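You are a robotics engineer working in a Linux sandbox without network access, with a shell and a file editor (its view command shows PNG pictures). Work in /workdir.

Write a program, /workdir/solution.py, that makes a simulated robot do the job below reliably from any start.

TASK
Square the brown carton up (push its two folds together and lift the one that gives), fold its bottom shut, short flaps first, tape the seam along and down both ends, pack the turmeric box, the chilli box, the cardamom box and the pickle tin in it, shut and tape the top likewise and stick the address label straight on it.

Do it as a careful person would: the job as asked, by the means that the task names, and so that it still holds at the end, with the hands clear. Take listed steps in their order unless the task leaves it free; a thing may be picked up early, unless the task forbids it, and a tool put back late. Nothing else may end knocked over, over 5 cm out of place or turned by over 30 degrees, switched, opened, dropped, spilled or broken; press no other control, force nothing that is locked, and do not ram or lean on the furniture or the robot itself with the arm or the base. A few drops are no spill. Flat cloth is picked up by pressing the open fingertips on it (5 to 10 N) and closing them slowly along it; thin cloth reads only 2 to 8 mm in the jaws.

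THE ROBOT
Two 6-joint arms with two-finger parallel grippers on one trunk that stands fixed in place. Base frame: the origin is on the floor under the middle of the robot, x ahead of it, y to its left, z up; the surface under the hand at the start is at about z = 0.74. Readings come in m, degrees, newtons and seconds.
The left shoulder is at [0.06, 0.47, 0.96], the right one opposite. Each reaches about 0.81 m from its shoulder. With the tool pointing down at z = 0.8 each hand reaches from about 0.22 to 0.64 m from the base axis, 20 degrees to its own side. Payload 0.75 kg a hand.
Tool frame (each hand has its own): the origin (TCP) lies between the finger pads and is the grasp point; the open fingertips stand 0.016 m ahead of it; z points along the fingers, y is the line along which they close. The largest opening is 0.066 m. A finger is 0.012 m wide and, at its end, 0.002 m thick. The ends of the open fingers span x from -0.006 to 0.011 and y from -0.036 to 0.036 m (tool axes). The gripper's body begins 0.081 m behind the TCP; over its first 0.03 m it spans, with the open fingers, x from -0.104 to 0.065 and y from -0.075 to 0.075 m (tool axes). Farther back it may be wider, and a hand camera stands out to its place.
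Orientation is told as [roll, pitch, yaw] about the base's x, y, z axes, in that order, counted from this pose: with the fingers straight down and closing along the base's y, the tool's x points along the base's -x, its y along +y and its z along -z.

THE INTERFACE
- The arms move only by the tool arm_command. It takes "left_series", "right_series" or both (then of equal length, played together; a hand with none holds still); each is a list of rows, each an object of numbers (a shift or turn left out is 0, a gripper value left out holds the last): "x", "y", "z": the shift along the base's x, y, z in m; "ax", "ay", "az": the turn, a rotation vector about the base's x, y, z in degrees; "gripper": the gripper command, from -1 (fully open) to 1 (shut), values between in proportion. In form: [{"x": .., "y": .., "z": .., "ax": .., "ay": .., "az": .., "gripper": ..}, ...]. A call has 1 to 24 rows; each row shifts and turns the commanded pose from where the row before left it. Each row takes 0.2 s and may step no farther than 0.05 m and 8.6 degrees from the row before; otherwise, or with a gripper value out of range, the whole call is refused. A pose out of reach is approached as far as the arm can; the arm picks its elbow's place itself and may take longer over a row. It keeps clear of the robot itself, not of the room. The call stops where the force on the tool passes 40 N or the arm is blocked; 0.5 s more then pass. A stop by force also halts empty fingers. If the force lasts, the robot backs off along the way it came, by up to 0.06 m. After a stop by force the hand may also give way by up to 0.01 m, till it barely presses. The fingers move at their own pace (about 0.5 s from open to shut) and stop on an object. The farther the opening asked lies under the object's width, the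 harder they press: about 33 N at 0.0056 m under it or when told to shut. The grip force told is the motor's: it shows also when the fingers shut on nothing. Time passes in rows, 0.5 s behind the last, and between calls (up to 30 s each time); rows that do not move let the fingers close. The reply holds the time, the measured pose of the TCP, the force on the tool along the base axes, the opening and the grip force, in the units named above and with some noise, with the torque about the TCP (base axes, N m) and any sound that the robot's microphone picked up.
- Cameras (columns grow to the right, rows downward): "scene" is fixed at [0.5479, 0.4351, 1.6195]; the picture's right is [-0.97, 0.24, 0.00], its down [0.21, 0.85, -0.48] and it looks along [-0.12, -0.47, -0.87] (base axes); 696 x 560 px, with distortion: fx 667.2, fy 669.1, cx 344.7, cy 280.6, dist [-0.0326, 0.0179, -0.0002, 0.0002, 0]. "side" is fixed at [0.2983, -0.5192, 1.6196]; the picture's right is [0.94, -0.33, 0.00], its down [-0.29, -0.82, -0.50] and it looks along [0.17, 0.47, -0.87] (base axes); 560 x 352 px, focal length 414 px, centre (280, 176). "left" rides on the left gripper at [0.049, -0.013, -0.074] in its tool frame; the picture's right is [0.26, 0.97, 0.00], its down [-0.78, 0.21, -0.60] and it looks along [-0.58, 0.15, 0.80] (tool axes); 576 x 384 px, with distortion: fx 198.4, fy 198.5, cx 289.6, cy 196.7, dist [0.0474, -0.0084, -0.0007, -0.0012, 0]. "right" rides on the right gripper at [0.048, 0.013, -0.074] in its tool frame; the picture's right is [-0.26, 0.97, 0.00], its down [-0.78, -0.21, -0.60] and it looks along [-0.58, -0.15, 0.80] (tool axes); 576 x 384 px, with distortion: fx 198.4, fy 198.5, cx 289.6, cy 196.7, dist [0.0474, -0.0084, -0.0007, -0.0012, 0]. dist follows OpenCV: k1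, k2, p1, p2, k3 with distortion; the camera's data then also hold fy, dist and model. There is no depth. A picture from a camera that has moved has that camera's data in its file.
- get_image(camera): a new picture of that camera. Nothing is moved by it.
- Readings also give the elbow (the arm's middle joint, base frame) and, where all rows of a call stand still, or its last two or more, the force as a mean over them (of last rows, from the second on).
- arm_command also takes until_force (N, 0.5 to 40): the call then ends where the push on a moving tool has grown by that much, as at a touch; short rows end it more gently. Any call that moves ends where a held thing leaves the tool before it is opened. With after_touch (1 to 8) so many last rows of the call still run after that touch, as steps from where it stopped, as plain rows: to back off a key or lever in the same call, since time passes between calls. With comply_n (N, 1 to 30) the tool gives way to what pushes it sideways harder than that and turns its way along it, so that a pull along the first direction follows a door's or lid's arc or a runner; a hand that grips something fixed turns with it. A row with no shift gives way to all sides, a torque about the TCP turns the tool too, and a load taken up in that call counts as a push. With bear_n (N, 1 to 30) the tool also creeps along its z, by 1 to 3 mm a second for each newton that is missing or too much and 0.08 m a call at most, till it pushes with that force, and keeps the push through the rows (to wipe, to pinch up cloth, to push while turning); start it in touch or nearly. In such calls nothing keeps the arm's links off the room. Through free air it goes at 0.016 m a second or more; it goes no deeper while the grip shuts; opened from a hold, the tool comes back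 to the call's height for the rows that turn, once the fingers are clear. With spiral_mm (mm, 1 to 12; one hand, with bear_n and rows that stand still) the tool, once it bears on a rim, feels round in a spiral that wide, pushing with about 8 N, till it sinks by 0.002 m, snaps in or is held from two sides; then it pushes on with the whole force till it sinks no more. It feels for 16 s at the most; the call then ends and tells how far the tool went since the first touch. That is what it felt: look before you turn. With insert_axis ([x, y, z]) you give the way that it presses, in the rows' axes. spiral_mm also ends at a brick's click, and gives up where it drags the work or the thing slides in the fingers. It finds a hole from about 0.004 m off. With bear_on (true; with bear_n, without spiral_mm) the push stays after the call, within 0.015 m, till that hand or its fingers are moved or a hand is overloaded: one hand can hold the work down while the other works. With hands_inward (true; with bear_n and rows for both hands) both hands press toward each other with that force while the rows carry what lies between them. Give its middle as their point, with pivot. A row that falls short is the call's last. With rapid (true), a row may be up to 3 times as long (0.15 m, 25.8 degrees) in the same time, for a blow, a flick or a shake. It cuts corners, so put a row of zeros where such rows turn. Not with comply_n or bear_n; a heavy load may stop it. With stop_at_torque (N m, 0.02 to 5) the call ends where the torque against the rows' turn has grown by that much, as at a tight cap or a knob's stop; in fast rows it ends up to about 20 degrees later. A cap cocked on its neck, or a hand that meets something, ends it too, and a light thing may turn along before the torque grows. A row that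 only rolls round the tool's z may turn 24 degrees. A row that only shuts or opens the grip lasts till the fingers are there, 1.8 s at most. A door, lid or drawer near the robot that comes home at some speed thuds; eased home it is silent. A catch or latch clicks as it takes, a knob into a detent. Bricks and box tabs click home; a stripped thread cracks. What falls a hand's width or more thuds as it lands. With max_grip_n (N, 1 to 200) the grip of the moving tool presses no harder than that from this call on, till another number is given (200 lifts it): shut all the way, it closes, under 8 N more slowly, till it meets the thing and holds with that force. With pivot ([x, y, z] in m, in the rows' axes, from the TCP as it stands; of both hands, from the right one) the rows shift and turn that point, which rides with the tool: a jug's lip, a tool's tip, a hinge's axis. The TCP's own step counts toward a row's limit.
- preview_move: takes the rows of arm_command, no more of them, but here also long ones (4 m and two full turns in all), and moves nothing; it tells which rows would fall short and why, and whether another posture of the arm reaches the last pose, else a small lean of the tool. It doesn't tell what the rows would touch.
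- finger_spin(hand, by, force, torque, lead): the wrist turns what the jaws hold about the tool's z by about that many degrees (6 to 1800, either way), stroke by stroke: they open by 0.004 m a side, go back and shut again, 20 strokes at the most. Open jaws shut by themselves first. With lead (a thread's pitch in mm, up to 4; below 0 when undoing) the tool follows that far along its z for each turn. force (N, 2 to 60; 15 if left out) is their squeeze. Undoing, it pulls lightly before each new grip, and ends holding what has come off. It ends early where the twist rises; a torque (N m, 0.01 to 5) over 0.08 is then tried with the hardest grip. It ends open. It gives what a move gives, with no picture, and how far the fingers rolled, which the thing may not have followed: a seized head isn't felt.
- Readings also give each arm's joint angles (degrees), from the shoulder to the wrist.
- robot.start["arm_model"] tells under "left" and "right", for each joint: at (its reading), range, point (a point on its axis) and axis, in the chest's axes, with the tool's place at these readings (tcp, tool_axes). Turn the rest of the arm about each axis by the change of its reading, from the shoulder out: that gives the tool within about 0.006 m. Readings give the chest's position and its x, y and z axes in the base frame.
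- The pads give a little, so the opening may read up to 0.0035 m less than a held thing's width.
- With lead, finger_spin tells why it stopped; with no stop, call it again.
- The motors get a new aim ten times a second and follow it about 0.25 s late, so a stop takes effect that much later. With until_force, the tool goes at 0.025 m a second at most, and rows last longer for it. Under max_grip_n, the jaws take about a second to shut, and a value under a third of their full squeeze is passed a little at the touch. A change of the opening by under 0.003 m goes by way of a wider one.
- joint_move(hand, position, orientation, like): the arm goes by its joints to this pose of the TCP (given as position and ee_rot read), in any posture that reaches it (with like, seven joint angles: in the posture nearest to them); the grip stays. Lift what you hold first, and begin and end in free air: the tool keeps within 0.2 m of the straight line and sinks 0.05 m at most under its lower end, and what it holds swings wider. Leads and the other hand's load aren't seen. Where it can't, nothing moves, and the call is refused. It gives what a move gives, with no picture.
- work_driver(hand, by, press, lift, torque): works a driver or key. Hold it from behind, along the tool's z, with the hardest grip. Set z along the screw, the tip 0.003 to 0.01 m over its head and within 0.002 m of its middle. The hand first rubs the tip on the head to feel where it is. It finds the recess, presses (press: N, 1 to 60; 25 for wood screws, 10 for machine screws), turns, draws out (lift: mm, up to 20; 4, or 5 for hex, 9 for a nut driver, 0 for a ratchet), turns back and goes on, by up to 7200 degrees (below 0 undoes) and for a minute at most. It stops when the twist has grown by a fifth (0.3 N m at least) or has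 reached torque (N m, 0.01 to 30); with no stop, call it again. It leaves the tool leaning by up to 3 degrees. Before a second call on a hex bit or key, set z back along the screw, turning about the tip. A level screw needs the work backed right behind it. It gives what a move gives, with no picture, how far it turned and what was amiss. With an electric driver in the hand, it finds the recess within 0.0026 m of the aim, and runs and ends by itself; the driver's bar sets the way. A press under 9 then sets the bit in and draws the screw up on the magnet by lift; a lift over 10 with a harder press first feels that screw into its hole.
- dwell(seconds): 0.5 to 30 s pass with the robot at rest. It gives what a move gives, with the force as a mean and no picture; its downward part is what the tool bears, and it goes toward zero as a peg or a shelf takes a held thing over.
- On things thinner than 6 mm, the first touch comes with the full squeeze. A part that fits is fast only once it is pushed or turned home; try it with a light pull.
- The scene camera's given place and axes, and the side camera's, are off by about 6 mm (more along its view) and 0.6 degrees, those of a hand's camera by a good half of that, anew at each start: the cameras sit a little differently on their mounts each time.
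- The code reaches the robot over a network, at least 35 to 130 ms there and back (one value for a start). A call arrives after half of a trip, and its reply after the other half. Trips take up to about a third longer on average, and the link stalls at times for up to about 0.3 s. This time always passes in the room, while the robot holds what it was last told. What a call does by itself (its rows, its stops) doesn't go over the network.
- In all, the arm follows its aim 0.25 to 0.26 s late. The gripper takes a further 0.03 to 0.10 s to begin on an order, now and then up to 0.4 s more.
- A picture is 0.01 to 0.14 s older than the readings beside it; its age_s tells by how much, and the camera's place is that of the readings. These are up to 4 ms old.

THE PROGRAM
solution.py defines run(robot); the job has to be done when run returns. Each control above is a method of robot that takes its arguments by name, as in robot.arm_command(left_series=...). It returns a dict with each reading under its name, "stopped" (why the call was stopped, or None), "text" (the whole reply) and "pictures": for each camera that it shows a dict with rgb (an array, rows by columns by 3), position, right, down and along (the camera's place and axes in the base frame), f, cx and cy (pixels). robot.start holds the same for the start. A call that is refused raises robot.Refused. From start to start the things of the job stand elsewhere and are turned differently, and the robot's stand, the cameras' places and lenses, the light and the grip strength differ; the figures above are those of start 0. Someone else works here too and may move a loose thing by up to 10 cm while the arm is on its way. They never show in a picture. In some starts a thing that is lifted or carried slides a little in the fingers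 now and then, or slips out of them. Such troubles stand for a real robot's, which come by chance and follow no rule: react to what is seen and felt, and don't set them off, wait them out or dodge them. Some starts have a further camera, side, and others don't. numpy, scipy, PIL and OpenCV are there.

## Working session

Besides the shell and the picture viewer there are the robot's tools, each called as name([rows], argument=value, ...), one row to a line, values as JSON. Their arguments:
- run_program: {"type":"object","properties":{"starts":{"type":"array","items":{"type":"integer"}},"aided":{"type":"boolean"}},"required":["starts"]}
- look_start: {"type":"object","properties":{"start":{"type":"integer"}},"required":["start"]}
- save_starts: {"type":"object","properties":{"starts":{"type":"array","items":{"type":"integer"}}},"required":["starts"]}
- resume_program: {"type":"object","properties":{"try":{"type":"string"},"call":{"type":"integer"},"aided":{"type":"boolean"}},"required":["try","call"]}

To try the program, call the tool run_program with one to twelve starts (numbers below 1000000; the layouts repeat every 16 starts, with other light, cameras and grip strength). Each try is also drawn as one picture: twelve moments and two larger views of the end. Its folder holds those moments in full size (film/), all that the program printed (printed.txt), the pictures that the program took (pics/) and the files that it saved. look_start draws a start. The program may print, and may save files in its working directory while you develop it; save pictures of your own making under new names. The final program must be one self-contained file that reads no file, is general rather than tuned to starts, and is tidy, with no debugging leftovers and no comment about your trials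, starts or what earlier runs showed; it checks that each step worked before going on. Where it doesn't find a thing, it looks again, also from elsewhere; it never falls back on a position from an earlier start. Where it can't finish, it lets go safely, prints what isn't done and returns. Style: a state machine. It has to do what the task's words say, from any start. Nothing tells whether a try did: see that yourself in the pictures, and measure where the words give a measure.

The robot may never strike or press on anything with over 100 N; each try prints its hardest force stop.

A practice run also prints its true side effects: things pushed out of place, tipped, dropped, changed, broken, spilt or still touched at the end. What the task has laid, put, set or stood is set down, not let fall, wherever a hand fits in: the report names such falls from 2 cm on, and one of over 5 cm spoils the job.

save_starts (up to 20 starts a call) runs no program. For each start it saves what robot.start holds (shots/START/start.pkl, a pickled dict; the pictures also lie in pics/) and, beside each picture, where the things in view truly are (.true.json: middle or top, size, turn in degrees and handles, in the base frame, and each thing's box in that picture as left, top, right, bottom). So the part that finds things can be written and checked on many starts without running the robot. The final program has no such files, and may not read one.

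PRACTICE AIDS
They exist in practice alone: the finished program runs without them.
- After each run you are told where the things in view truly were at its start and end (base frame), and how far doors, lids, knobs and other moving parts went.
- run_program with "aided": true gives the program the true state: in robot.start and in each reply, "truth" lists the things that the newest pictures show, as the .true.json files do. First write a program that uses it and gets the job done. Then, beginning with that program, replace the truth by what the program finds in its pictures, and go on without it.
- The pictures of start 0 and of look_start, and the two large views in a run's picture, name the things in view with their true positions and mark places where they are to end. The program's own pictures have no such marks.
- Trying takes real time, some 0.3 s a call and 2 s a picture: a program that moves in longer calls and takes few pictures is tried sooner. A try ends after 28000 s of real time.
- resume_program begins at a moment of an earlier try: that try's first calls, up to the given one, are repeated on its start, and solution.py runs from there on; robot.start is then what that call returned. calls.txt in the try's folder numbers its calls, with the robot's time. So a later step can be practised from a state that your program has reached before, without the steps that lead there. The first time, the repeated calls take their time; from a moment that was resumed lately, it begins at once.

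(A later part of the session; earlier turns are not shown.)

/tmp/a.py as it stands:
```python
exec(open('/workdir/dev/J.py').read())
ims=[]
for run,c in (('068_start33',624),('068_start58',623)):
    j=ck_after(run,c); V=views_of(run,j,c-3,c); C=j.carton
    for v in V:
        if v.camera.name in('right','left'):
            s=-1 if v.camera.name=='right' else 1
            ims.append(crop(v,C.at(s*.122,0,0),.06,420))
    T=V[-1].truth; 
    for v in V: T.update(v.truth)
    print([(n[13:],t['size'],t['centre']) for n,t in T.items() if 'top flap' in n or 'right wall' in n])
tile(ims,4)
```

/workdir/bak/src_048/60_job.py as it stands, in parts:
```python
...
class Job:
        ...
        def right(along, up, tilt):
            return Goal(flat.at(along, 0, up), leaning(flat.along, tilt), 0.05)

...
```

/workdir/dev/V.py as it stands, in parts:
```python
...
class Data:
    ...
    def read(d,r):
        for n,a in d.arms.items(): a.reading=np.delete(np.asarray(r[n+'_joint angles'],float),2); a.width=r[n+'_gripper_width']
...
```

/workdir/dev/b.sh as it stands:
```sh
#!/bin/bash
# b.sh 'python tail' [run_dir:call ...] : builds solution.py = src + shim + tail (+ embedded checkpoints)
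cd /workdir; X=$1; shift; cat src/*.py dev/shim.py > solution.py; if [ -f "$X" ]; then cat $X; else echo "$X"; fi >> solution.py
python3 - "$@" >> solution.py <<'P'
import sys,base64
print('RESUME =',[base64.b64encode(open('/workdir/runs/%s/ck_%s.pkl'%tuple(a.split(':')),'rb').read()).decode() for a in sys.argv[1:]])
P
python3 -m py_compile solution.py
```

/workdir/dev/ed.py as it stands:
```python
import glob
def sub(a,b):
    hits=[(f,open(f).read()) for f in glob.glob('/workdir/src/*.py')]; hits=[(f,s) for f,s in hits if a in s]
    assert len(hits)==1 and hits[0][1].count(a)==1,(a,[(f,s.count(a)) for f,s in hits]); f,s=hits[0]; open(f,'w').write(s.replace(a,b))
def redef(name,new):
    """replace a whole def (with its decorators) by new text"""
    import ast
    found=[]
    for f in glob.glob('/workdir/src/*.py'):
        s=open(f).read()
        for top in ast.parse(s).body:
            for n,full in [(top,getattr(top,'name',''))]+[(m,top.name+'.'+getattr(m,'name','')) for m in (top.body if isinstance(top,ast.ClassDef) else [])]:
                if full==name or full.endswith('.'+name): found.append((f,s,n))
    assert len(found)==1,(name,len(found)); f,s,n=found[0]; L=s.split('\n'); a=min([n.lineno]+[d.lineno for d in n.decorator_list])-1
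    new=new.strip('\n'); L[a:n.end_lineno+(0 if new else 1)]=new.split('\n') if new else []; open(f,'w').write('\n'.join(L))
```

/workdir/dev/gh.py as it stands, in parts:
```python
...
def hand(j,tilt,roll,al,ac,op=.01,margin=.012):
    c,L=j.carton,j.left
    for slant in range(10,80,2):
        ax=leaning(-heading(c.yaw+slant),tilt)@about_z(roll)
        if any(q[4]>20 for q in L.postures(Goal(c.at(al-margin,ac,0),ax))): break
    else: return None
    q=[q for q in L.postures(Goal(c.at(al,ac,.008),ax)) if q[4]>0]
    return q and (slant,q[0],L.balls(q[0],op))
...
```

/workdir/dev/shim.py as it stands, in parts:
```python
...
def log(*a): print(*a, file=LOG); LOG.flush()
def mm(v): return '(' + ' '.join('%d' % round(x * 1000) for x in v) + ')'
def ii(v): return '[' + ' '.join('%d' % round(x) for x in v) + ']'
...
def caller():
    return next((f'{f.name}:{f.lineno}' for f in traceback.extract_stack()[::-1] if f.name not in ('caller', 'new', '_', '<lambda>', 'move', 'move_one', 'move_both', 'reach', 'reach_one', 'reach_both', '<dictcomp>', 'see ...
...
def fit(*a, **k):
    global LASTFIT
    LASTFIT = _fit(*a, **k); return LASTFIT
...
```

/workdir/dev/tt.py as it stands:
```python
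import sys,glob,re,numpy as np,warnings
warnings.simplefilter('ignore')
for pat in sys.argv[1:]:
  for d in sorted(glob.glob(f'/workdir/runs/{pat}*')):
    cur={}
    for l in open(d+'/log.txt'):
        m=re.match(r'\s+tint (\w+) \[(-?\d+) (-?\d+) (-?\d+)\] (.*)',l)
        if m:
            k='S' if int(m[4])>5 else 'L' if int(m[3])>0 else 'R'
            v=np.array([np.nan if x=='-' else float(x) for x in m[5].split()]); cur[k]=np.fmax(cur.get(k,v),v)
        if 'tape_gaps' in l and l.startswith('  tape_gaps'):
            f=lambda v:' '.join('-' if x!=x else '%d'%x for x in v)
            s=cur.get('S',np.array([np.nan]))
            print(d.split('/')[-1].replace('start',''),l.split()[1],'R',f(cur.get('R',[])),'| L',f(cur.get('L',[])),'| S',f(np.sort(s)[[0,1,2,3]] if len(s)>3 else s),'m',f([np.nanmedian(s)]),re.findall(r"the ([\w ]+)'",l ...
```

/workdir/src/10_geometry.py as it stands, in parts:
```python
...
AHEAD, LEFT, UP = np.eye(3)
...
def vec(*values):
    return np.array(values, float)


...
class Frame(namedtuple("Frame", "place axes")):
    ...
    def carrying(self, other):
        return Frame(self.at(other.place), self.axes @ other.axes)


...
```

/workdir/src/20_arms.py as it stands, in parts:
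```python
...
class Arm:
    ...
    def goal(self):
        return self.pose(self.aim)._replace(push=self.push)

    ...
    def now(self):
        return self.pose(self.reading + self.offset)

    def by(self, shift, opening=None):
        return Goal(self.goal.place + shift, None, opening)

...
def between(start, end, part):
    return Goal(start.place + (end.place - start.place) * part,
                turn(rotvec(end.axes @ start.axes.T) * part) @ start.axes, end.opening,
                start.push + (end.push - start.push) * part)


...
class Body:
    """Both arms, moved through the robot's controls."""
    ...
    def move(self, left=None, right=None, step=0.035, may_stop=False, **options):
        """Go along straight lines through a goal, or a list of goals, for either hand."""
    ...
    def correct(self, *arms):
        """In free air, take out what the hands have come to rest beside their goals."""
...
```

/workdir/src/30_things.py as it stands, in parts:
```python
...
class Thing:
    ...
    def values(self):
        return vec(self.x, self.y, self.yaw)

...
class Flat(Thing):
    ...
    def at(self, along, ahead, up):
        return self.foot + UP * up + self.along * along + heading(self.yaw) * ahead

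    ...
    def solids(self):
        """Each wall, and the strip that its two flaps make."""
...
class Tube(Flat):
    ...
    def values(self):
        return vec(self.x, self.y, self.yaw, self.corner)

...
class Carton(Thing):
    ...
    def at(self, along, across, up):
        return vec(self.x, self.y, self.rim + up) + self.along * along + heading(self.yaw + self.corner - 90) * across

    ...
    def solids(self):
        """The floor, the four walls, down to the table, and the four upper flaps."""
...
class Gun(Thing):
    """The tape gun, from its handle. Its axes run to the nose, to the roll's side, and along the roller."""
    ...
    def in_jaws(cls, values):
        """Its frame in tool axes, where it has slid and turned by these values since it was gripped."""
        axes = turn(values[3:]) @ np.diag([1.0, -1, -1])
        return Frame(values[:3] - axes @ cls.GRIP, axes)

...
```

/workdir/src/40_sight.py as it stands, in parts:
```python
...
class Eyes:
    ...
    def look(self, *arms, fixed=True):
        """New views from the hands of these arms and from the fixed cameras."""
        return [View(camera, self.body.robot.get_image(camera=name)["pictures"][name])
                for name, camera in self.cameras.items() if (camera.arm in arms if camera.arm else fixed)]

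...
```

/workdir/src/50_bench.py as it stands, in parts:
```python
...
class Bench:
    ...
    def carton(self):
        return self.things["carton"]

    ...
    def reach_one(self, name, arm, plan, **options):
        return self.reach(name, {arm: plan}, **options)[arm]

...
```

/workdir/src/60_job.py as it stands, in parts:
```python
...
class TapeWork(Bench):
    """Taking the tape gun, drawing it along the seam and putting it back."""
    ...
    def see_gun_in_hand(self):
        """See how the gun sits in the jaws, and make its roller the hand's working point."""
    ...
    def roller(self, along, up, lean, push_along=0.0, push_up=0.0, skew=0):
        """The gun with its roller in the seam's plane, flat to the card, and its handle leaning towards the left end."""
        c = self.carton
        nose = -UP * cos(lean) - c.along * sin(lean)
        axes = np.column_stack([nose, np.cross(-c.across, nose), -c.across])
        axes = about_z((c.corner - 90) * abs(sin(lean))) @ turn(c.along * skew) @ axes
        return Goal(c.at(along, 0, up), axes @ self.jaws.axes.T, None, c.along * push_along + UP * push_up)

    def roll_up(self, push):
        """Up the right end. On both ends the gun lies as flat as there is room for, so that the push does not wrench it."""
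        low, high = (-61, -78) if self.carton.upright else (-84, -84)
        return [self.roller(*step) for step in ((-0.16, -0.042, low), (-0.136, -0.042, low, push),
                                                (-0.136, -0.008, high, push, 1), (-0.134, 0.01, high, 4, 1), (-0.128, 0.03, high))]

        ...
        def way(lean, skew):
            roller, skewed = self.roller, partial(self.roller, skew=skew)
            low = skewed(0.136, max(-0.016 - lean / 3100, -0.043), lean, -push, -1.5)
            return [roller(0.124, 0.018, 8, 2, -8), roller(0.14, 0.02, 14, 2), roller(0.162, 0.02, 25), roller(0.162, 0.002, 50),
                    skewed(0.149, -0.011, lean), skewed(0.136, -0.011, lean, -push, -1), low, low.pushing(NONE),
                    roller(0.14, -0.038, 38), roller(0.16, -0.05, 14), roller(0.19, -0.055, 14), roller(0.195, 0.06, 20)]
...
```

View /workdir/v/a.png

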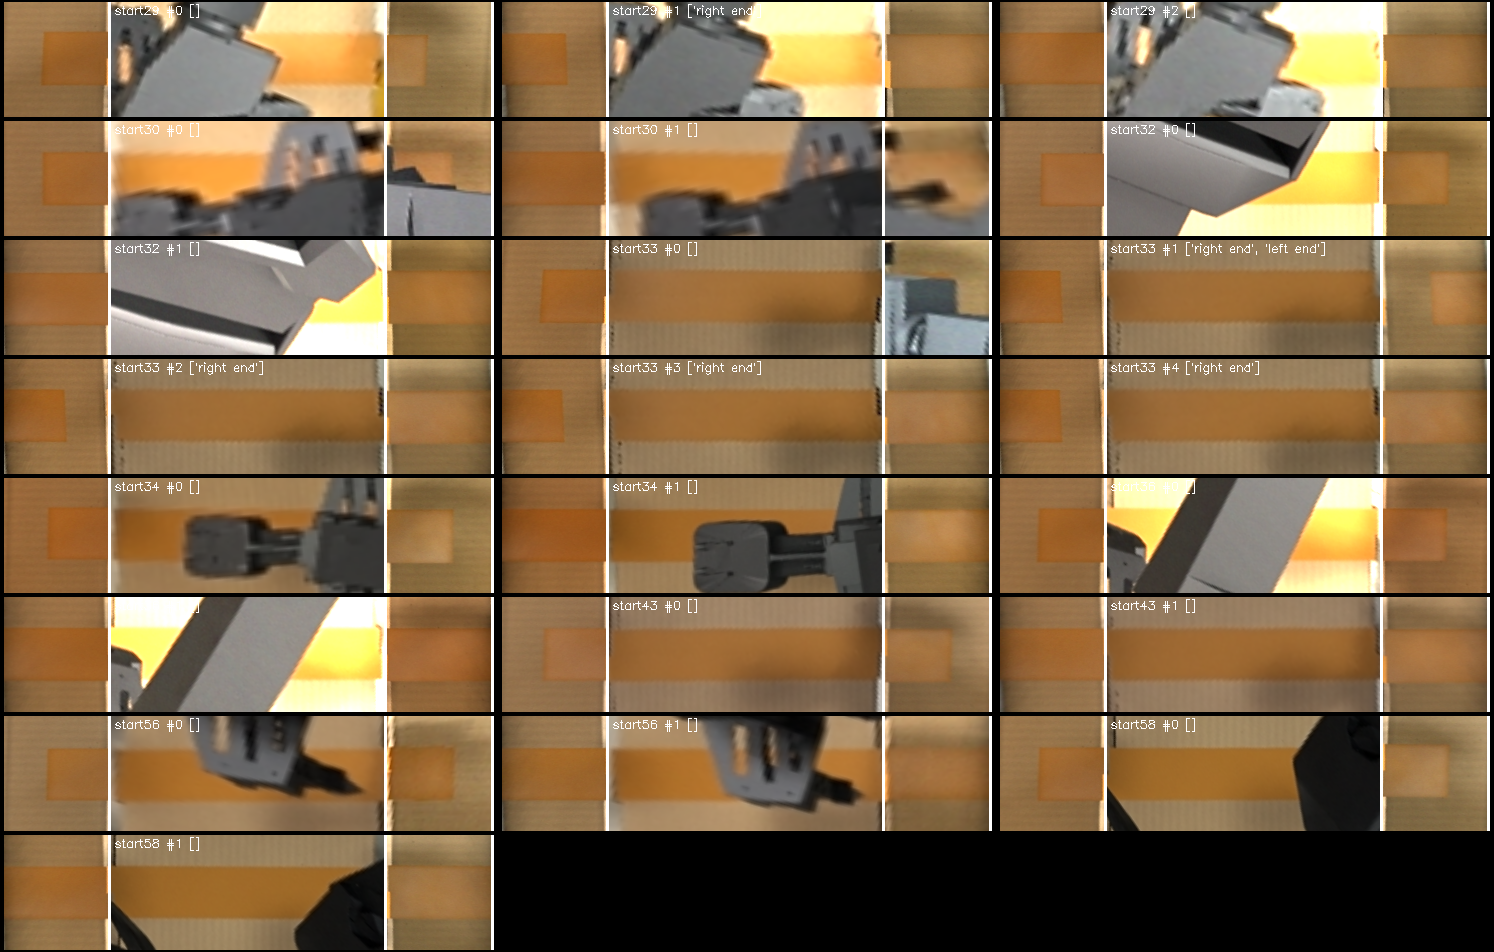

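```bash
cd /workdir && sed -i "s/    print(\[.*/    print([(n[13:],{k:v for k,v in t.items() if k not in ('name','box')}) for n,t in T.items() if 'front top flap' in n or 'right wall' in n])/" /tmp/a.py && python3 /tmp/a.py | cut -c1-700
```

```text
[('right wall', {'centre': [0.487, -0.254, 0.792], 'moves': 'turns', 'axis': [0.0, 0.0, -1.0], 'pivot': [0.562, -0.214, 0.792], 'now': 87.7, 'shut_open': [90.0, 0.0]}), ('front top flap', {'centre': [0.474, -0.123, 0.843], 'handles': [[0.442, -0.137, 0.843]], 'moves': 'turns', 'axis': [0.42, -0.91, 0.0], 'pivot': [0.513, -0.104, 0.843], 'now': 90.3, 'shut_open': [90.0, 0.0]})]
[('right wall', {'centre': [0.49, -0.25, 0.792], 'moves': 'turns', 'axis': [0.0, 0.0, -1.0], 'pivot': [0.565, -0.21, 0.792], 'now': 88.4, 'shut_open': [90.0, 0.0]}), ('front top flap', {'centre': [0.476, -0.119, 0.843], 'handles': [[0.445, -0.134, 0.843]], 'moves': 'turns', 'axis': [0.43, -0.9, 0.0], 'pivot': [0.515, -0.101, 0.843], 'now': 90.3, 'shut_open': [90.0, 0.0]})]
(420, 1680, 3)
```

View /workdir/v/a.png

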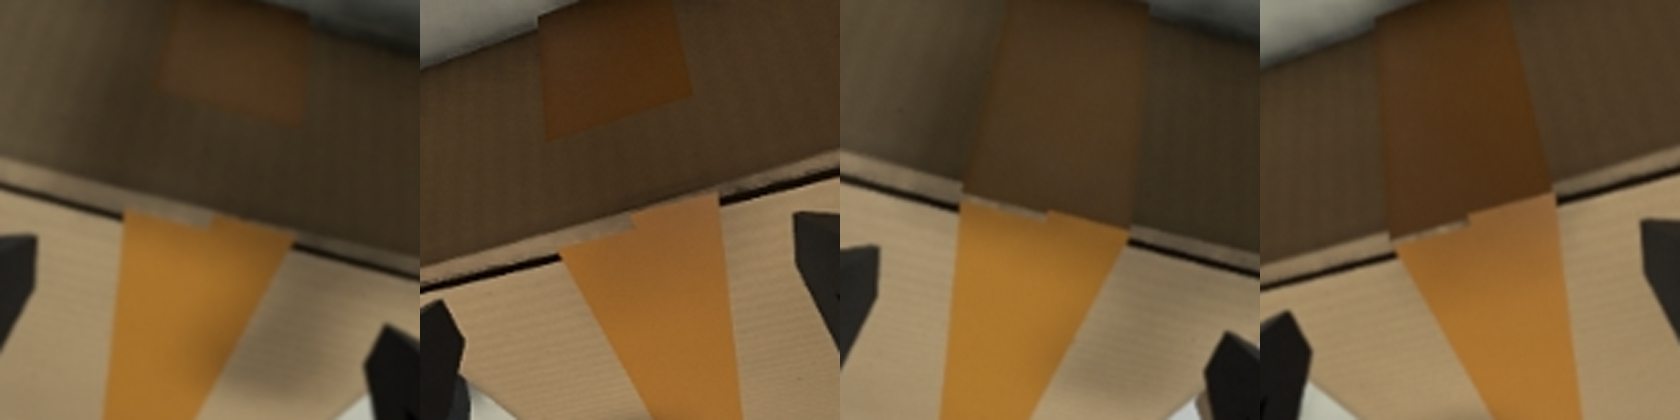

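```bash
cd /workdir && grep "^== tape" runs/068_start33/log.txt runs/068_start29/log.txt && cat > dev/x25.py <<'E'
# right wall in small steps, with true poses
def _note(j, tag):
    b=j.body; b.robot.truth={}; arm=j.right; c=j.carton; hand=arm.hand
    f=fit(lambda v: arm.held.solids(hand.carrying(Gun.in_jaws(v))), np.zeros(6), (0.006,0.002,0.004,2,6,5), j.eyes.look(arm), (0.02,0.015,0.01,0.005,0.003))
    A=np.column_stack([c.along,c.across,UP]); g=hand.carrying(Gun.in_jaws(f.values)); T=b.robot.truth; t=T.get('red tape gun',{}); w=T.get('brown carton right wall') or T.get('brown carton')
    log('   X',tag,'goal',mm((arm.goal.place-c.at(0,0,0))@A),'kin',mm((arm.now.place-c.at(0,0,0))@A),'seen',mm((g.at(Gun.ROLLER)-c.at(0,0,0))@A),ii(f.values[3:]),'tcp',mm((hand.place-c.at(0,0,0))@A),'w%.1f'%(arm.width*1000),'F',ii(vec(*b.robot.last['right_ft_force'])@A),'| gun',t and mm((vec(*t['centre'])-c.at(0,0,0))@A),t.get('yaw'),t.get('tilt'),'wall',w and mm(w['centre']),b.heard); b.heard=''
def _fine(j, way):
    b=j.body; b.move(right=way[0],step=.01); b.correct(j.right); _note(j,'start')
    for k,(a,e) in enumerate(zip(way,way[1:])):
        for p in ((.7,1),(.25,.5,.75,1),(.33,.66,1),(1,),(1,),(1,))[k]:
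            b.move(right=between(a,e,p),step=.005); _note(j,'%d %.2f'%(k,p))
VARIANTS=[lambda j: j.roll_up(6.5)]*2
def _right(j, push):
    j.reach_one("carton", j.right, lambda: [j.roll_up(push)])
    for v in VARIANTS:
        j.see_gun_in_hand(); _fine(j, v(j)); j.body.move(right=j.right.by(-j.carton.along*.035)); j.body.move(right=v(j)[0])
    raise Halt
TapeWork.tape_right_end=_right
STOP = lambda j,n,k: n in ('check_tape','recover')
E
C=$(grep "^== tape" runs/068_start33/log.txt | sed -n 2p | cut -d' ' -f4); echo $C; dev/b.sh dev/x25.py 068_start33:$C
```

```text
runs/068_start33/log.txt:== tape call 194 t 294.1 cpu 23
runs/068_start33/log.txt:== tape call 541 t 810.1 cpu 47
runs/068_start33/log.txt:== tape call 637 t 959.2 cpu 58
runs/068_start33/log.txt:== tape call 732 t 1106.1 cpu 70
runs/068_start33/log.txt:== tape call 828 t 1253.7 cpu 80
runs/068_start33/log.txt:== tape call 923 t 1401.1 cpu 91
runs/068_start29/log.txt:== tape call 166 t 250.5 cpu 21
runs/068_start29/log.txt:== tape call 523 t 750.4 cpu 48
runs/068_start29/log.txt:== tape call 619 t 889.4 cpu 59
541
```

resume_program(try="068_start33", call=541, aided=true)

```text
start 33: the program ran to its end; ended at 892 s after 130 calls; force stops 0; side effects: pa carton back top is still touched; pa carton front top is still touched; pa gun is still touched; picture: runs/069_start33/film.png
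truly, at the start (base frame, m): brown carton middle [0.46, -0.231, 0.742], turned -92.0 degrees; turmeric box middle [0.382, 0.225, 0.757], turned -31.0 degrees; brown carton inside top [0.415, -0.229, 0.828], turned -92.0 degrees; chilli box middle [0.388, 0.072, 0.757], turned 30.0 degrees; cardamom box middle [0.539, 0.222, 0.755], turned 149.0 degrees; pickle tin middle [0.383, -0.047, 0.761], turned 126.0 degrees; address label middle [0.578, 0.038, 0.815], turned -89.0 degrees; brown carton left bottom flap middle [0.371, -0.192, 0.749], turned to 0.0 degrees (shut 90.0, open 0.0); brown carton front bottom flap middle [0.366, -0.227, 0.742], turned to 0.0 degrees (shut 90.0, open 0.0); brown carton left wall middle [0.461, -0.196, 0.749], turned to 2.0 degrees (shut 90.0, open 0.0); brown carton back bottom flap middle [0.359, -0.397, 0.752], turned to 0.0 degrees (shut 90.0, open 0.0); brown carton back wall middle [0.453, -0.401, 0.752], turned to 178.0 degrees (shut 90.0, open 0.0); brown carton left top flap middle [0.551, -0.199, 0.749], turned to 0.0 degrees (shut 90.0, open 0.0); brown carton front top flap middle [0.554, -0.235, 0.742], turned to 0.0 degrees (shut 90.0, open 0.0); brown carton back top flap middle [0.547, -0.404, 0.752], turned to 0.0 degrees (shut 90.0, open 0.0); label feeder middle [0.604, 0.039, 0.777], turned -89.0 degrees
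truly, at the end (base frame, m): brown carton middle [0.513, -0.104, 0.792], turned -65.0 degrees; address label middle [0.578, 0.038, 0.815], turned -89.0 degrees; brown carton left top flap middle [0.404, -0.071, 0.839], turned to 90.0 degrees (shut 90.0, open 0.0); red tape gun middle [0.57, -0.421, 0.819], turned 124.0 degrees; brown carton left wall middle [0.384, -0.033, 0.792], turned to 87.7 degrees (shut 90.0, open 0.0); brown carton front top flap middle [0.474, -0.122, 0.843], turned to 90.3 degrees (shut 90.0, open 0.0); brown carton back top flap middle [0.397, -0.165, 0.843], turned to 90.3 degrees (shut 90.0, open 0.0); brown carton back wall middle [0.358, -0.183, 0.792], turned to 92.3 degrees (shut 90.0, open 0.0); brown carton right top flap middle [0.467, -0.216, 0.838], turned to 91.5 degrees (shut 90.0, open 0.0); brown carton right wall middle [0.486, -0.254, 0.792], turned to 87.7 degrees (shut 90.0, open 0.0); label feeder middle [0.604, 0.039, 0.777], turned -89.0 degrees; carton leaflet middle [0.846, -0.226, 0.873], turned -82.0 degrees
truly, parts that move: brown carton left bottom flap turns from 90 (shut) to 0 (open) degrees: 0 at the start, 0 to 94.2 on the way, 89.7 at the end; brown carton front bottom flap turns from 90 (shut) to 0 (open) degrees: 0 at the start, 0 to 90.3 on the way, 90 at the end; brown carton left wall turns from 90 (shut) to 0 (open) degrees: 2 at the start, 2 to 135 on the way, 87.7 at the end; brown carton back bottom flap turns from 90 (shut) to 0 (open) degrees: 0 at the start, 0 to 90.3 on the way, 90 at the end; brown carton back wall turns from 90 (shut) to 0 (open) degrees: 178 at the start, 45 to 178 on the way, 92.3 at the end; brown carton left top flap turns from 90 (shut) to 0 (open) degrees: 0 at the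 start, 0 to 94.7 on the way, 90 at the end; brown carton front top flap turns from 90 (shut) to 0 (open) degrees: 0 at the start, -0.6 to 90.3 on the way, 90.3 at the end; brown carton back top flap turns from 90 (shut) to 0 (open) degrees: 0 at the start, 0 to 90.3 on the way, 90.3 at the end
halted
```

```bash
cd /workdir; d=$(ls -d runs/069*); grep -E "^   X|see_gun|XX| see " $d/log.txt | cut -c1-215
```

```text
  see 548 gun moved 3.0 Gun (512 -616) yaw 8.5 sup 0.75 n 225 doubt (5 3) cpu 0.3  | true (596 -592 769) y7.0 t0
  see_gun_in_hand 561 ('(189 34 0)', '[0 -2 0]', 'at', '(-200 -39 193)', 'sup 0.49', ' | true (513 -105 792) y-65.0 t90 bbf=90 btf=90 ftf=90 ltf=90 lw=87 rtf=91') cpu 0.1
  see 567 carton moved 0.4 Carton (438 -140) yaw 25.6 corner 92.7 flaps [87 91 90 88] sup 0.74 n 286 doubt (4 5) cpu 1.0  | true (513 -105 792) y-65.0 t90 btf=90 ftf=90 ltf=90 lw=87 rtf=91
  see_gun_in_hand 571 ('(188 34 0)', '[0 -2 0]', 'at', '(-162 2 -41)', 'sup 0.48', ' | true (513 -105 792) y-65.0 t90 btf=90 ftf=90 ltf=90 lw=87 rtf=91') cpu 0.2
   X start goal (-160 0 -42) kin (-161 -1 -42) seen (-161 -1 -42) [-1 -2 1] tcp (-341 14 21) w21.6 F [3 -5 3] | gun (-311 -2 -19) 117.0 91 wall (487 -255 792) riprip, rip, riprip, rip, ripripripripsnap
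   X 0 0.70 goal (-143 0 -42) kin (-136 -1 -38) seen (-136 -1 -41) [-1 -2 0] tcp (-317 16 21) w21.7 F [-9 5 -12] | gun (-287 1 -18) 118.0 91 wall (487 -255 792) rip
   X 0 1.00 goal (-136 0 -42) kin (-133 3 -35) seen (-136 -1 -40) [-1 -1 -1] tcp (-315 17 24) w22.1 F [-13 4 -10] | gun (-286 1 -16) 118.0 92 wall (487 -255 792) 
   X 1 0.25 goal (-136 0 -34) kin (-131 6 -26) seen (-136 -2 -41) [-1 0 -4] tcp (-315 21 21) w23.3 F [-5 -4 3] | gun (-286 5 -18) 120.0 91 wall (487 -255 792) 
   X 1 0.50 goal (-136 0 -25) kin (-131 6 -17) seen (-135 -3 -33) [0 1 -5] tcp (-318 22 19) w23.2 F [-4 -2 4] | gun (-287 5 -20) 121.0 91 wall (487 -255 792) 
   X 1 0.75 goal (-136 0 -16) kin (-132 6 -7) seen (-136 -9 -24) [-1 3 -5] tcp (-321 22 14) w23.3 F [-5 -2 5] | gun (-288 5 -22) 123.0 92 wall (487 -255 792) rip
   X 1 1.00 goal (-136 0 -8) kin (-130 7 4) seen (-137 -29 -14) [1 9 -5] tcp (-321 24 10) w23.3 F [-6 -1 4] | gun (-287 2 -23) 129.0 93 wall (487 -255 792) 
   X 2 0.33 goal (-135 0 -2) kin (-131 5 4) seen (-138 -31 -12) [0 9 -5] tcp (-321 21 9) w23.3 F [-8 6 -12] | gun (-288 -2 -24) 129.0 92 wall (487 -255 792) 
   X 2 0.66 goal (-135 0 4) kin (-130 3 8) seen (-138 -33 -9) [0 9 -5] tcp (-321 19 14) w23.3 F [-10 5 -14] | gun (-287 -3 -19) 129.0 91 wall (487 -255 792) 
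   X 2 1.00 goal (-134 0 10) kin (-131 2 14) seen (-138 -34 -6) [0 9 -6] tcp (-321 18 19) w23.3 F [-8 5 -13] | gun (-288 -4 -13) 129.0 91 wall (487 -255 792) 
   X 3 1.00 goal (-128 0 30) kin (-129 1 29) seen (-137 -34 13) [0 9 -5] tcp (-320 16 36) w23.3 F [-4 5 -13] | gun (-287 -6 4) 129.0 91 wall (487 -255 792) 
  see_gun_in_hand 623 ('(186 25 -41)', '[-1 10 -3]', 'at', '(-172 -39 -44)', 'sup 0.44', ' | true (513 -104 792) y-65.0 t90 btf=90 ftf=90 ltf=90 lw=87 rtf=91') cpu 0.1
   X start goal (-160 0 -42) kin (-160 1 -41) seen (-162 -7 -41) [-2 12 -3] tcp (-341 15 21) w22.2 F [1 -2 6] | gun (-313 0 -18) 120.0 94 wall (487 -254 792) 
   X 0 0.70 goal (-143 0 -42) kin (-135 0 -39) seen (-136 -10 -39) [-2 13 -2] tcp (-316 18 19) w22.1 F [-8 4 -10] | gun (-287 2 -19) 122.0 93 wall (487 -254 792) rip
   X 0 1.00 goal (-136 0 -42) kin (-133 2 -37) seen (-135 -11 -37) [-2 14 -3] tcp (-316 16 20) w22.4 F [-12 5 -11] | gun (-287 0 -19) 122.0 93 wall (487 -254 792) 
   X 1 0.25 goal (-136 0 -33) kin (-132 4 -30) seen (-134 -8 -32) [-2 14 -3] tcp (-317 19 17) w22.7 F [-5 -5 6] | gun (-288 3 -20) 122.0 93 wall (487 -254 792) 
   X 1 0.50 goal (-136 0 -25) kin (-132 5 -21) seen (-135 -7 -23) [-2 14 -3] tcp (-320 20 13) w22.7 F [-7 -4 4] | gun (-288 4 -22) 121.0 94 wall (487 -254 792) rip
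   X 1 0.75 goal (-136 0 -16) kin (-133 5 -11) seen (-134 -6 -12) [-2 14 -3] tcp (-323 21 9) w22.7 F [-7 -4 4] | gun (-288 5 -23) 121.0 94 wall (487 -254 792) 
   X 1 1.00 goal (-136 0 -8) kin (-133 6 -1) seen (-135 -4 -3) [-1 13 -3] tcp (-324 22 5) w22.7 F [-7 -2 4] | gun (-288 5 -25) 121.0 95 wall (487 -254 792) rip
   X 2 0.33 goal (-135 0 -2) kin (-133 3 0) seen (-135 -6 -3) [-1 13 -3] tcp (-324 19 4) w22.7 F [-10 6 -13] | gun (-287 2 -25) 121.0 94 wall (487 -254 792) 
   X 2 0.66 goal (-135 0 4) kin (-133 2 4) seen (-135 -7 2) [-1 13 -3] tcp (-325 18 8) w22.7 F [-10 7 -13] | gun (-288 1 -20) 121.0 94 wall (487 -254 792) 
   X 2 1.00 goal (-134 0 10) kin (-117 -2 15) seen (-121 -21 16) [-1 16 -2] tcp (-308 22 16) w22.1 F [-4 4 -10] | gun (-271 2 -9) 125.0 95 wall (486 -254 792) 
   X 3 1.00 goal (-128 0 30) kin (-123 -1 27) seen (-127 -16 28) [-1 14 -2] tcp (-314 18 33) w22.3 F [-2 6 -14] | gun (-278 -1 6) 123.0 94 wall (486 -254 792) 
  XX Halt() ['tape:2135', 'draw_tape:1941', '_right:2394']
```

```bash
cd /workdir && cat > /tmp/p3.py <<'E'
exec(open('/workdir/dev/ed.py').read())
redef('roll_up','''    def roll_up(self, push):
        """Up the right end. On both ends the gun lies as flat as there is room for, so that the push does not wrench it."""
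        start, low, middle, high = (-0.027, -65, -73, -79) if self.carton.upright else (-0.036, -84, -84, -84)
        return [self.roller(*step) for step in ((-0.16, start, low), (-0.136, start, low, push), (-0.136, -0.008, middle, push, 1),
                                                (-0.135, 0.013, high, push - 1.5, 1), (-0.128, 0.034, high))]
''')
E
python3 /tmp/p3.py; sed -i 's/^VARIANTS=.*/VARIANTS=[lambda j: j.roll_up(6)]*2+[lambda j: j.roll_up(8.5)]/; s/(.25,.5,.75,1),(.33,.66,1)/(.33,.66,1),(.5,1)/' dev/x25.py; dev/b.sh dev/x25.py 068_start33:541
```

```text
(no output)
```

resume_program(try="068_start33", call=541, aided=true)

```text
start 33: the program ran to its end; ended at 899 s after 152 calls; force stops 0; side effects: pa carton back top is still touched; pa carton front top is still touched; pa gun is still touched; picture: runs/070_start33/film.png
truly, at the start (base frame, m): brown carton middle [0.46, -0.231, 0.742], turned -92.0 degrees; turmeric box middle [0.382, 0.225, 0.757], turned -31.0 degrees; brown carton inside top [0.415, -0.229, 0.828], turned -92.0 degrees; chilli box middle [0.388, 0.072, 0.757], turned 30.0 degrees; cardamom box middle [0.539, 0.222, 0.755], turned 149.0 degrees; pickle tin middle [0.383, -0.047, 0.761], turned 126.0 degrees; address label middle [0.578, 0.038, 0.815], turned -89.0 degrees; brown carton left bottom flap middle [0.371, -0.192, 0.749], turned to 0.0 degrees (shut 90.0, open 0.0); brown carton front bottom flap middle [0.366, -0.227, 0.742], turned to 0.0 degrees (shut 90.0, open 0.0); brown carton left wall middle [0.461, -0.196, 0.749], turned to 2.0 degrees (shut 90.0, open 0.0); brown carton back bottom flap middle [0.359, -0.397, 0.752], turned to 0.0 degrees (shut 90.0, open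 0.0); brown carton back wall middle [0.453, -0.401, 0.752], turned to 178.0 degrees (shut 90.0, open 0.0); brown carton left top flap middle [0.551, -0.199, 0.749], turned to 0.0 degrees (shut 90.0, open 0.0); brown carton front top flap middle [0.554, -0.235, 0.742], turned to 0.0 degrees (shut 90.0, open 0.0); brown carton back top flap middle [0.547, -0.404, 0.752], turned to 0.0 degrees (shut 90.0, open 0.0); label feeder middle [0.604, 0.039, 0.777], turned -89.0 degrees
truly, at the end (base frame, m): brown carton middle [0.513, -0.104, 0.792], turned -65.0 degrees; address label middle [0.578, 0.038, 0.815], turned -89.0 degrees; brown carton left top flap middle [0.404, -0.071, 0.839], turned to 90.0 degrees (shut 90.0, open 0.0); red tape gun middle [0.576, -0.429, 0.822], turned 118.0 degrees; brown carton left wall middle [0.384, -0.033, 0.792], turned to 87.7 degrees (shut 90.0, open 0.0); brown carton front top flap middle [0.474, -0.122, 0.843], turned to 90.3 degrees (shut 90.0, open 0.0); brown carton back top flap middle [0.397, -0.165, 0.843], turned to 90.3 degrees (shut 90.0, open 0.0); brown carton back wall middle [0.358, -0.183, 0.792], turned to 92.3 degrees (shut 90.0, open 0.0); brown carton right top flap middle [0.467, -0.215, 0.838], turned to 91.5 degrees (shut 90.0, open 0.0); brown carton right wall middle [0.487, -0.254, 0.792], turned to 87.7 degrees (shut 90.0, open 0.0); label feeder middle [0.604, 0.039, 0.777], turned -89.0 degrees; carton leaflet middle [0.846, -0.226, 0.873], turned -82.0 degrees
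truly, parts that move: brown carton left bottom flap turns from 90 (shut) to 0 (open) degrees: 0 at the start, 0 to 0 on the way, 0 at the end; brown carton front bottom flap turns from 90 (shut) to 0 (open) degrees: 0 at the start, 0 to 0 on the way, 0 at the end; brown carton left wall turns from 90 (shut) to 0 (open) degrees: 2 at the start, 2 to 87.7 on the way, 87.7 at the end; brown carton back bottom flap turns from 90 (shut) to 0 (open) degrees: 0 at the start, 0 to 90 on the way, 90 at the end; brown carton back wall turns from 90 (shut) to 0 (open) degrees: 178 at the start, 92.3 to 178 on the way, 92.3 at the end; brown carton left top flap turns from 90 (shut) to 0 (open) degrees: 0 at the start, 0 to 90 on the way, 90 at the end; brown carton front top flap turns from 90 (shut) to 0 (open) degrees: 0 at the start, 0 to 90.3 on the way, 90.3 at the end; brown carton back top flap turns from 90 (shut) to 0 (open) degrees: 0 at the start, 0 to 90.3 on the way, 90.3 at the end
halted
```

```bash
cd /workdir; d=$(ls -d runs/070*); grep -E "^   X|XX" $d/log.txt | sed -E 's/wall \([^)]*\)//; s/tcp \([^)]*\)//' | cut -c1-160
```

```text
   X start goal (-160 0 -27) kin (-162 0 -28) seen (-162 0 -27) [-1 -3 0]  w21.9 F [-4 5 -12] | gun (-314 0 -14) 118.0 92  riprip, rip, riprip, rip, ripripripri
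   X 0 0.70 goal (-143 0 -27) kin (-137 0 -25) seen (-137 1 -26) [-2 -3 -1]  w21.9 F [-9 5 -11] | gun (-288 1 -14) 119.0 92  
   X 0 1.00 goal (-136 0 -27) kin (-136 2 -20) seen (-137 0 -24) [-1 -2 -1]  w22.1 F [-12 4 -10] | gun (-288 1 -12) 118.0 92  rip
   X 1 0.33 goal (-136 0 -21) kin (-134 4 -16) seen (-136 -1 -23) [-1 -1 -2]  w22.1 F [-3 -5 1] | gun (-288 4 -14) 119.0 93  
   X 1 0.66 goal (-136 0 -14) kin (-133 4 -8) seen (-137 1 -25) [-1 -2 -5]  w23.1 F [-3 -2 0] | gun (-288 4 -15) 119.0 93  
   X 1 1.00 goal (-136 0 -8) kin (-132 5 -3) seen (-135 -1 -20) [-1 -1 -5]  w23.4 F [-4 -2 1] | gun (-288 5 -17) 119.0 93  
   X 2 0.50 goal (-135 0 2) kin (-131 4 7) seen (-136 -1 -19) [-2 -1 -8]  w24.0 F [-3 -2 0] | gun (-288 5 -17) 120.0 93  
   X 2 1.00 goal (-135 0 13) kin (-132 4 16) seen (-136 -5 -11) [-2 0 -8]  w24.0 F [-3 -1 -1] | gun (-289 3 -15) 120.0 93  
   X 3 1.00 goal (-128 0 34) kin (-132 2 36) seen (-136 -6 5) [-1 -1 -9]  w24.1 F [-4 5 -12] | gun (-288 -1 5) 120.0 93  rip
   X start goal (-160 0 -27) kin (-162 1 -26) seen (-168 -3 -40) [-2 3 -5]  w23.6 F [2 -5 4] | gun (-320 1 -16) 118.0 94  
   X 0 0.70 goal (-143 0 -27) kin (-129 -1 -26) seen (-134 -7 -38) [-2 4 -5]  w23.3 F [-6 4 -11] | gun (-286 4 -17) 121.0 93  rip
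   X 0 1.00 goal (-136 0 -27) kin (-128 0 -26) seen (-134 -6 -38) [-1 4 -5]  w23.3 F [-10 3 -10] | gun (-285 3 -17) 120.0 93  snap, rip, snap, rip
   X 1 0.33 goal (-136 0 -21) kin (-127 2 -20) seen (-132 -6 -33) [0 4 -5]  w23.7 F [-4 -4 3] | gun (-286 4 -18) 120.0 93  
   X 1 0.66 goal (-136 0 -14) kin (-126 3 -12) seen (-131 -7 -26) [0 5 -5]  w24.2 F [-4 -3 1] | gun (-287 5 -18) 121.0 92  
   X 1 1.00 goal (-136 0 -8) kin (-126 3 -5) seen (-132 -8 -23) [0 6 -6]  w24.9 F [-4 -3 2] | gun (-287 5 -19) 121.0 92  
   X 2 0.50 goal (-136 0 2) kin (-127 3 2) seen (-135 -5 -28) [-1 4 -10]  w25.1 F [-4 -2 -6] | gun (-288 5 -20) 121.0 92  
   X 2 1.00 goal (-135 0 13) kin (-128 3 12) seen (-134 -6 -13) [-1 5 -8]  w25.1 F [-4 0 -9] | gun (-288 5 -17) 121.0 92  rip
   X 3 1.00 goal (-128 0 34) kin (-128 1 29) seen (-135 -7 -1) [-2 4 -10]  w25.1 F [-4 4 -13] | gun (-289 0 0) 120.0 91  
   X start goal (-160 0 -27) kin (-160 0 -28) seen (-167 -7 -38) [-1 8 -6]  w23.9 F [-2 1 2] | gun (-320 -1 -17) 119.0 92  
   X 0 0.70 goal (-143 0 -27) kin (-126 0 -25) seen (-132 -10 -31) [0 9 -5]  w23.7 F [-8 5 -11] | gun (-286 4 -18) 121.0 92  rip
   X 0 1.00 goal (-136 0 -27) kin (-126 1 -24) seen (-132 -8 -32) [0 9 -5]  w24.1 F [-15 3 -13] | gun (-286 2 -18) 120.0 92  
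   X 1 0.33 goal (-136 0 -21) kin (-125 2 -20) seen (-130 -5 -28) [-1 9 -5]  w24.3 F [-8 -4 1] | gun (-286 4 -18) 120.0 92  
   X 1 0.66 goal (-136 0 -14) kin (-126 4 -12) seen (-130 -2 -22) [0 8 -6]  w24.6 F [-8 -4 0] | gun (-287 5 -19) 119.0 92  
   X 1 1.00 goal (-136 0 -8) kin (-127 5 -6) seen (-130 0 -17) [-1 8 -6]  w24.7 F [-8 -3 2] | gun (-287 6 -21) 119.0 92  
   X 2 0.50 goal (-136 0 3) kin (-128 5 4) seen (-131 1 -8) [-1 8 -6]  w24.8 F [-11 2 -13] | gun (-288 7 -18) 118.0 92  rip
   X 2 1.00 goal (-135 0 13) kin (-129 6 13) seen (-133 5 -8) [0 7 -9]  w25.0 F [-11 4 -15] | gun (-288 7 -16) 118.0 92  
   X 3 1.00 goal (-128 0 34) kin (-129 1 30) seen (-134 1 6) [0 6 -10]  w25.1 F [-4 6 -13] | gun (-288 0 0) 117.0 91  rip
  XX Halt() ['tape:2135', 'draw_tape:1941', '_right:2394']
```

```bash
cd /workdir && cat > /tmp/p3.py <<'E'
exec(open('/workdir/dev/ed.py').read())
redef('roll_up','''    def roll_up(self, push):
        """Up the right end and over its edge.

        Rolling wrenches the gun in the jaws unless it lies nearly flat. Where the table leaves no room for that, it dabs.
        """
        if self.carton.upright:
            steps = [(along, up, lean, force) for up, lean in ((-0.03, -64), (-0.019, -71), (-0.009, -77))
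                     for along, force in ((-0.14, 0), (-0.136, push), (-0.14, 0))][:-1]
        else:
            steps = [(-0.136, -0.038, -84, push), (-0.136, -0.008, -84, push, 1)]
        steps = [(-0.16, *steps[0][1:3]), *steps, (-0.134, 0.01, -84, 4, 1), (-0.128, 0.03, -84)]
        return [self.roller(*step) for step in steps]
''')
E
python3 /tmp/p3.py; cat > dev/x26.py <<'E'
exec_src = None
E
sed -n '1,6p' dev/x25.py | sed "s/; b.heard=''$//" > dev/x26.py; cat >> dev/x26.py <<'E'
_move0 = Body.move
def _move1(b, left=None, right=None, **k):
    if isinstance(right, list) and caller().startswith(('tape_right_end','_move1')) and 'tape_right_end' in [f.name for f in traceback.extract_stack()]:
        for i, g in enumerate(right): _move0(b, right=g, **k); _note(JOB, str(i))
    else: return _move0(b, left, right, **k)
Body.move = _move1
STOP = lambda j,n,k: n in ('label','recover','place_carton','turn')
E
dev/b.sh dev/x26.py 068_start33:541
```

```text
(no output)
```

resume_program(try="068_start33", call=541, aided=true)

```text
start 33: the program ran to its end; ended at 954 s after 122 calls; force stops 0; side effects: none; picture: runs/071_start33/film.png
truly, at the start (base frame, m): brown carton middle [0.46, -0.231, 0.742], turned -92.0 degrees; turmeric box middle [0.382, 0.225, 0.757], turned -31.0 degrees; brown carton inside top [0.415, -0.229, 0.828], turned -92.0 degrees; chilli box middle [0.388, 0.072, 0.757], turned 30.0 degrees; cardamom box middle [0.539, 0.222, 0.755], turned 149.0 degrees; pickle tin middle [0.383, -0.047, 0.761], turned 126.0 degrees; address label middle [0.578, 0.038, 0.815], turned -89.0 degrees; brown carton left bottom flap middle [0.371, -0.192, 0.749], turned to 0.0 degrees (shut 90.0, open 0.0); brown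 carton front bottom flap middle [0.366, -0.227, 0.742], turned to 0.0 degrees (shut 90.0, open 0.0); brown carton left wall middle [0.461, -0.196, 0.749], turned to 2.0 degrees (shut 90.0, open 0.0); brown carton back bottom flap middle [0.359, -0.397, 0.752], turned to 0.0 degrees (shut 90.0, open 0.0); brown carton back wall middle [0.453, -0.401, 0.752], turned to 178.0 degrees (shut 90.0, open 0.0); brown carton left top flap middle [0.551, -0.199, 0.749], turned to 0.0 degrees (shut 90.0, open 0.0); brown carton front top flap middle [0.554, -0.235, 0.742], turned to 0.0 degrees (shut 90.0, open 0.0); brown carton back top flap middle [0.547, -0.404, 0.752], turned to 0.0 degrees (shut 90.0, open 0.0); label feeder middle [0.604, 0.039, 0.777], turned -89.0 degrees
truly, at the end (base frame, m): brown carton middle [0.513, -0.104, 0.792], turned -65.0 degrees; address label middle [0.578, 0.038, 0.815], turned -89.0 degrees; brown carton right top flap middle [0.467, -0.216, 0.838], turned to 91.5 degrees (shut 90.0, open 0.0); brown carton left top flap middle [0.404, -0.072, 0.839], turned to 90.0 degrees (shut 90.0, open 0.0); brown carton right wall middle [0.487, -0.254, 0.792], turned to 87.7 degrees (shut 90.0, open 0.0); brown carton left wall middle [0.384, -0.033, 0.792], turned to 87.7 degrees (shut 90.0, open 0.0); brown carton back top flap middle [0.398, -0.165, 0.843], turned to 90.2 degrees (shut 90.0, open 0.0); brown carton front top flap middle [0.474, -0.123, 0.843], turned to 90.3 degrees (shut 90.0, open 0.0); brown carton back wall middle [0.358, -0.183, 0.792], turned to 92.3 degrees (shut 90.0, open 0.0); label feeder middle [0.604, 0.039, 0.777], turned -89.0 degrees; carton leaflet middle [0.846, -0.226, 0.873], turned -82.0 degrees;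 red tape gun middle [0.595, -0.593, 0.769], turned 7.0 degrees
truly, parts that move: brown carton left bottom flap turns from 90 (shut) to 0 (open) degrees: 0 at the start, 0 to 0 on the way, 0 at the end; brown carton front bottom flap turns from 90 (shut) to 0 (open) degrees: 0 at the start, 0 to 0 on the way, 0 at the end; brown carton left wall turns from 90 (shut) to 0 (open) degrees: 2 at the start, 2 to 87.7 on the way, 87.7 at the end; brown carton back bottom flap turns from 90 (shut) to 0 (open) degrees: 0 at the start, 0 to 90 on the way, 90 at the end; brown carton back wall turns from 90 (shut) to 0 (open) degrees: 178 at the start, 92.3 to 178 on the way, 92.3 at the end; brown carton left top flap turns from 90 (shut) to 0 (open) degrees: 0 at the start, 0 to 90 on the way, 90 at the end; brown carton front top flap turns from 90 (shut) to 0 (open) degrees: 0 at the start, 0 to 90.3 on the way, 90.3 at the end; brown carton back top flap turns from 90 (shut) to 0 (open) degrees: 0 at the start, 0 to 90.3 on the way, 90.2 at the end
halted
```

```bash
cd /workdir; d=$(ls -d runs/071*); grep -E "^   X|XX|heard|see_gun" $d/log.txt | sed -E "s/wall \([^)]*\).*//; s/tcp \([^)]*\)//; s/'sup.*//" | cut -c1-160; python3 dev/tt.py 071
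```

```text
  see_gun_in_hand 560 ('(189 34 -1)', '[0 -2 0]', 'at', '(-198 -40 193)', 
  see_gun_in_hand 570 ('(188 34 0)', '[0 -2 0]', 'at', '(-162 3 -29)', 
   X 0 goal (-140 0 -30) kin (-144 -1 -29) seen (-144 -1 -29) [0 -2 0]  w21.9 F [-4 6 -13] | gun (-294 -2 -13) 118.0 91 
  heard 576 rip
   X 1 goal (-136 0 -30) kin (-136 2 -24) seen (-137 -1 -28) [-1 -1 -1]  w22.0 F [-11 4 -10] | gun (-288 1 -11) 119.0 91 
   X 2 goal (-140 0 -30) kin (-142 1 -26) seen (-144 -3 -30) [-1 -1 -1]  w22.1 F [2 -2 -6] | gun (-294 0 -10) 119.0 91 
   X 3 goal (-140 0 -19) kin (-141 1 -17) seen (-142 -3 -22) [-1 -1 -1]  w22.1 F [4 -4 3] | gun (-293 -1 -20) 119.0 91 
   X 4 goal (-136 0 -19) kin (-136 1 -16) seen (-137 -2 -22) [-1 -1 -2]  w22.1 F [-10 2 -4] | gun (-289 -1 -22) 119.0 91 
   X 5 goal (-140 0 -19) kin (-140 2 -17) seen (-141 -3 -23) [-1 -1 -2]  w22.1 F [5 -5 1] | gun (-293 0 -21) 119.0 91 
   X 6 goal (-140 0 -9) kin (-140 2 -6) seen (-141 -2 -13) [-1 -1 -2]  w22.1 F [3 -4 1] | gun (-292 0 -25) 119.0 92 
  heard 600 rip
   X 7 goal (-136 0 -9) kin (-136 1 -5) seen (-137 -3 -11) [-1 -1 -2]  w22.1 F [-12 2 -2] | gun (-288 -1 -26) 119.0 92 
   X 8 goal (-134 0 10) kin (-130 3 18) seen (-129 -8 18) [0 1 0]  w22.4 F [-1 -1 2] | gun (-276 2 -20) 122.0 93 
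   X 9 goal (-128 0 30) kin (-127 1 33) seen (-128 -11 32) [0 1 0]  w21.6 F [-2 6 -12] | gun (-277 -2 -4) 121.0 92 
  see_gun_in_hand 616 ('(189 30 -10)', '[0 1 -1]', 'at', '(-121 -13 33)', 
  heard 620 rip
  heard 621 rip, rip
  see_gun_in_hand 625 ('(190 32 -12)', '[0 2 0]', 'at', '(-11 -2 17)', 
  heard 628 rip, rip, rip
  heard 629 rip
  see_gun_in_hand 633 ('(188 34 -14)', '[0 3 0]', 'at', '(162 -1 -1)', 
  heard 636 rip
  heard 637 snap, rip
  heard 638 snap
071_33 663 R 19 20 18 18 19 18 | L 11 11 10 12 15 14 | S 59 59 61 61 m 62 
```

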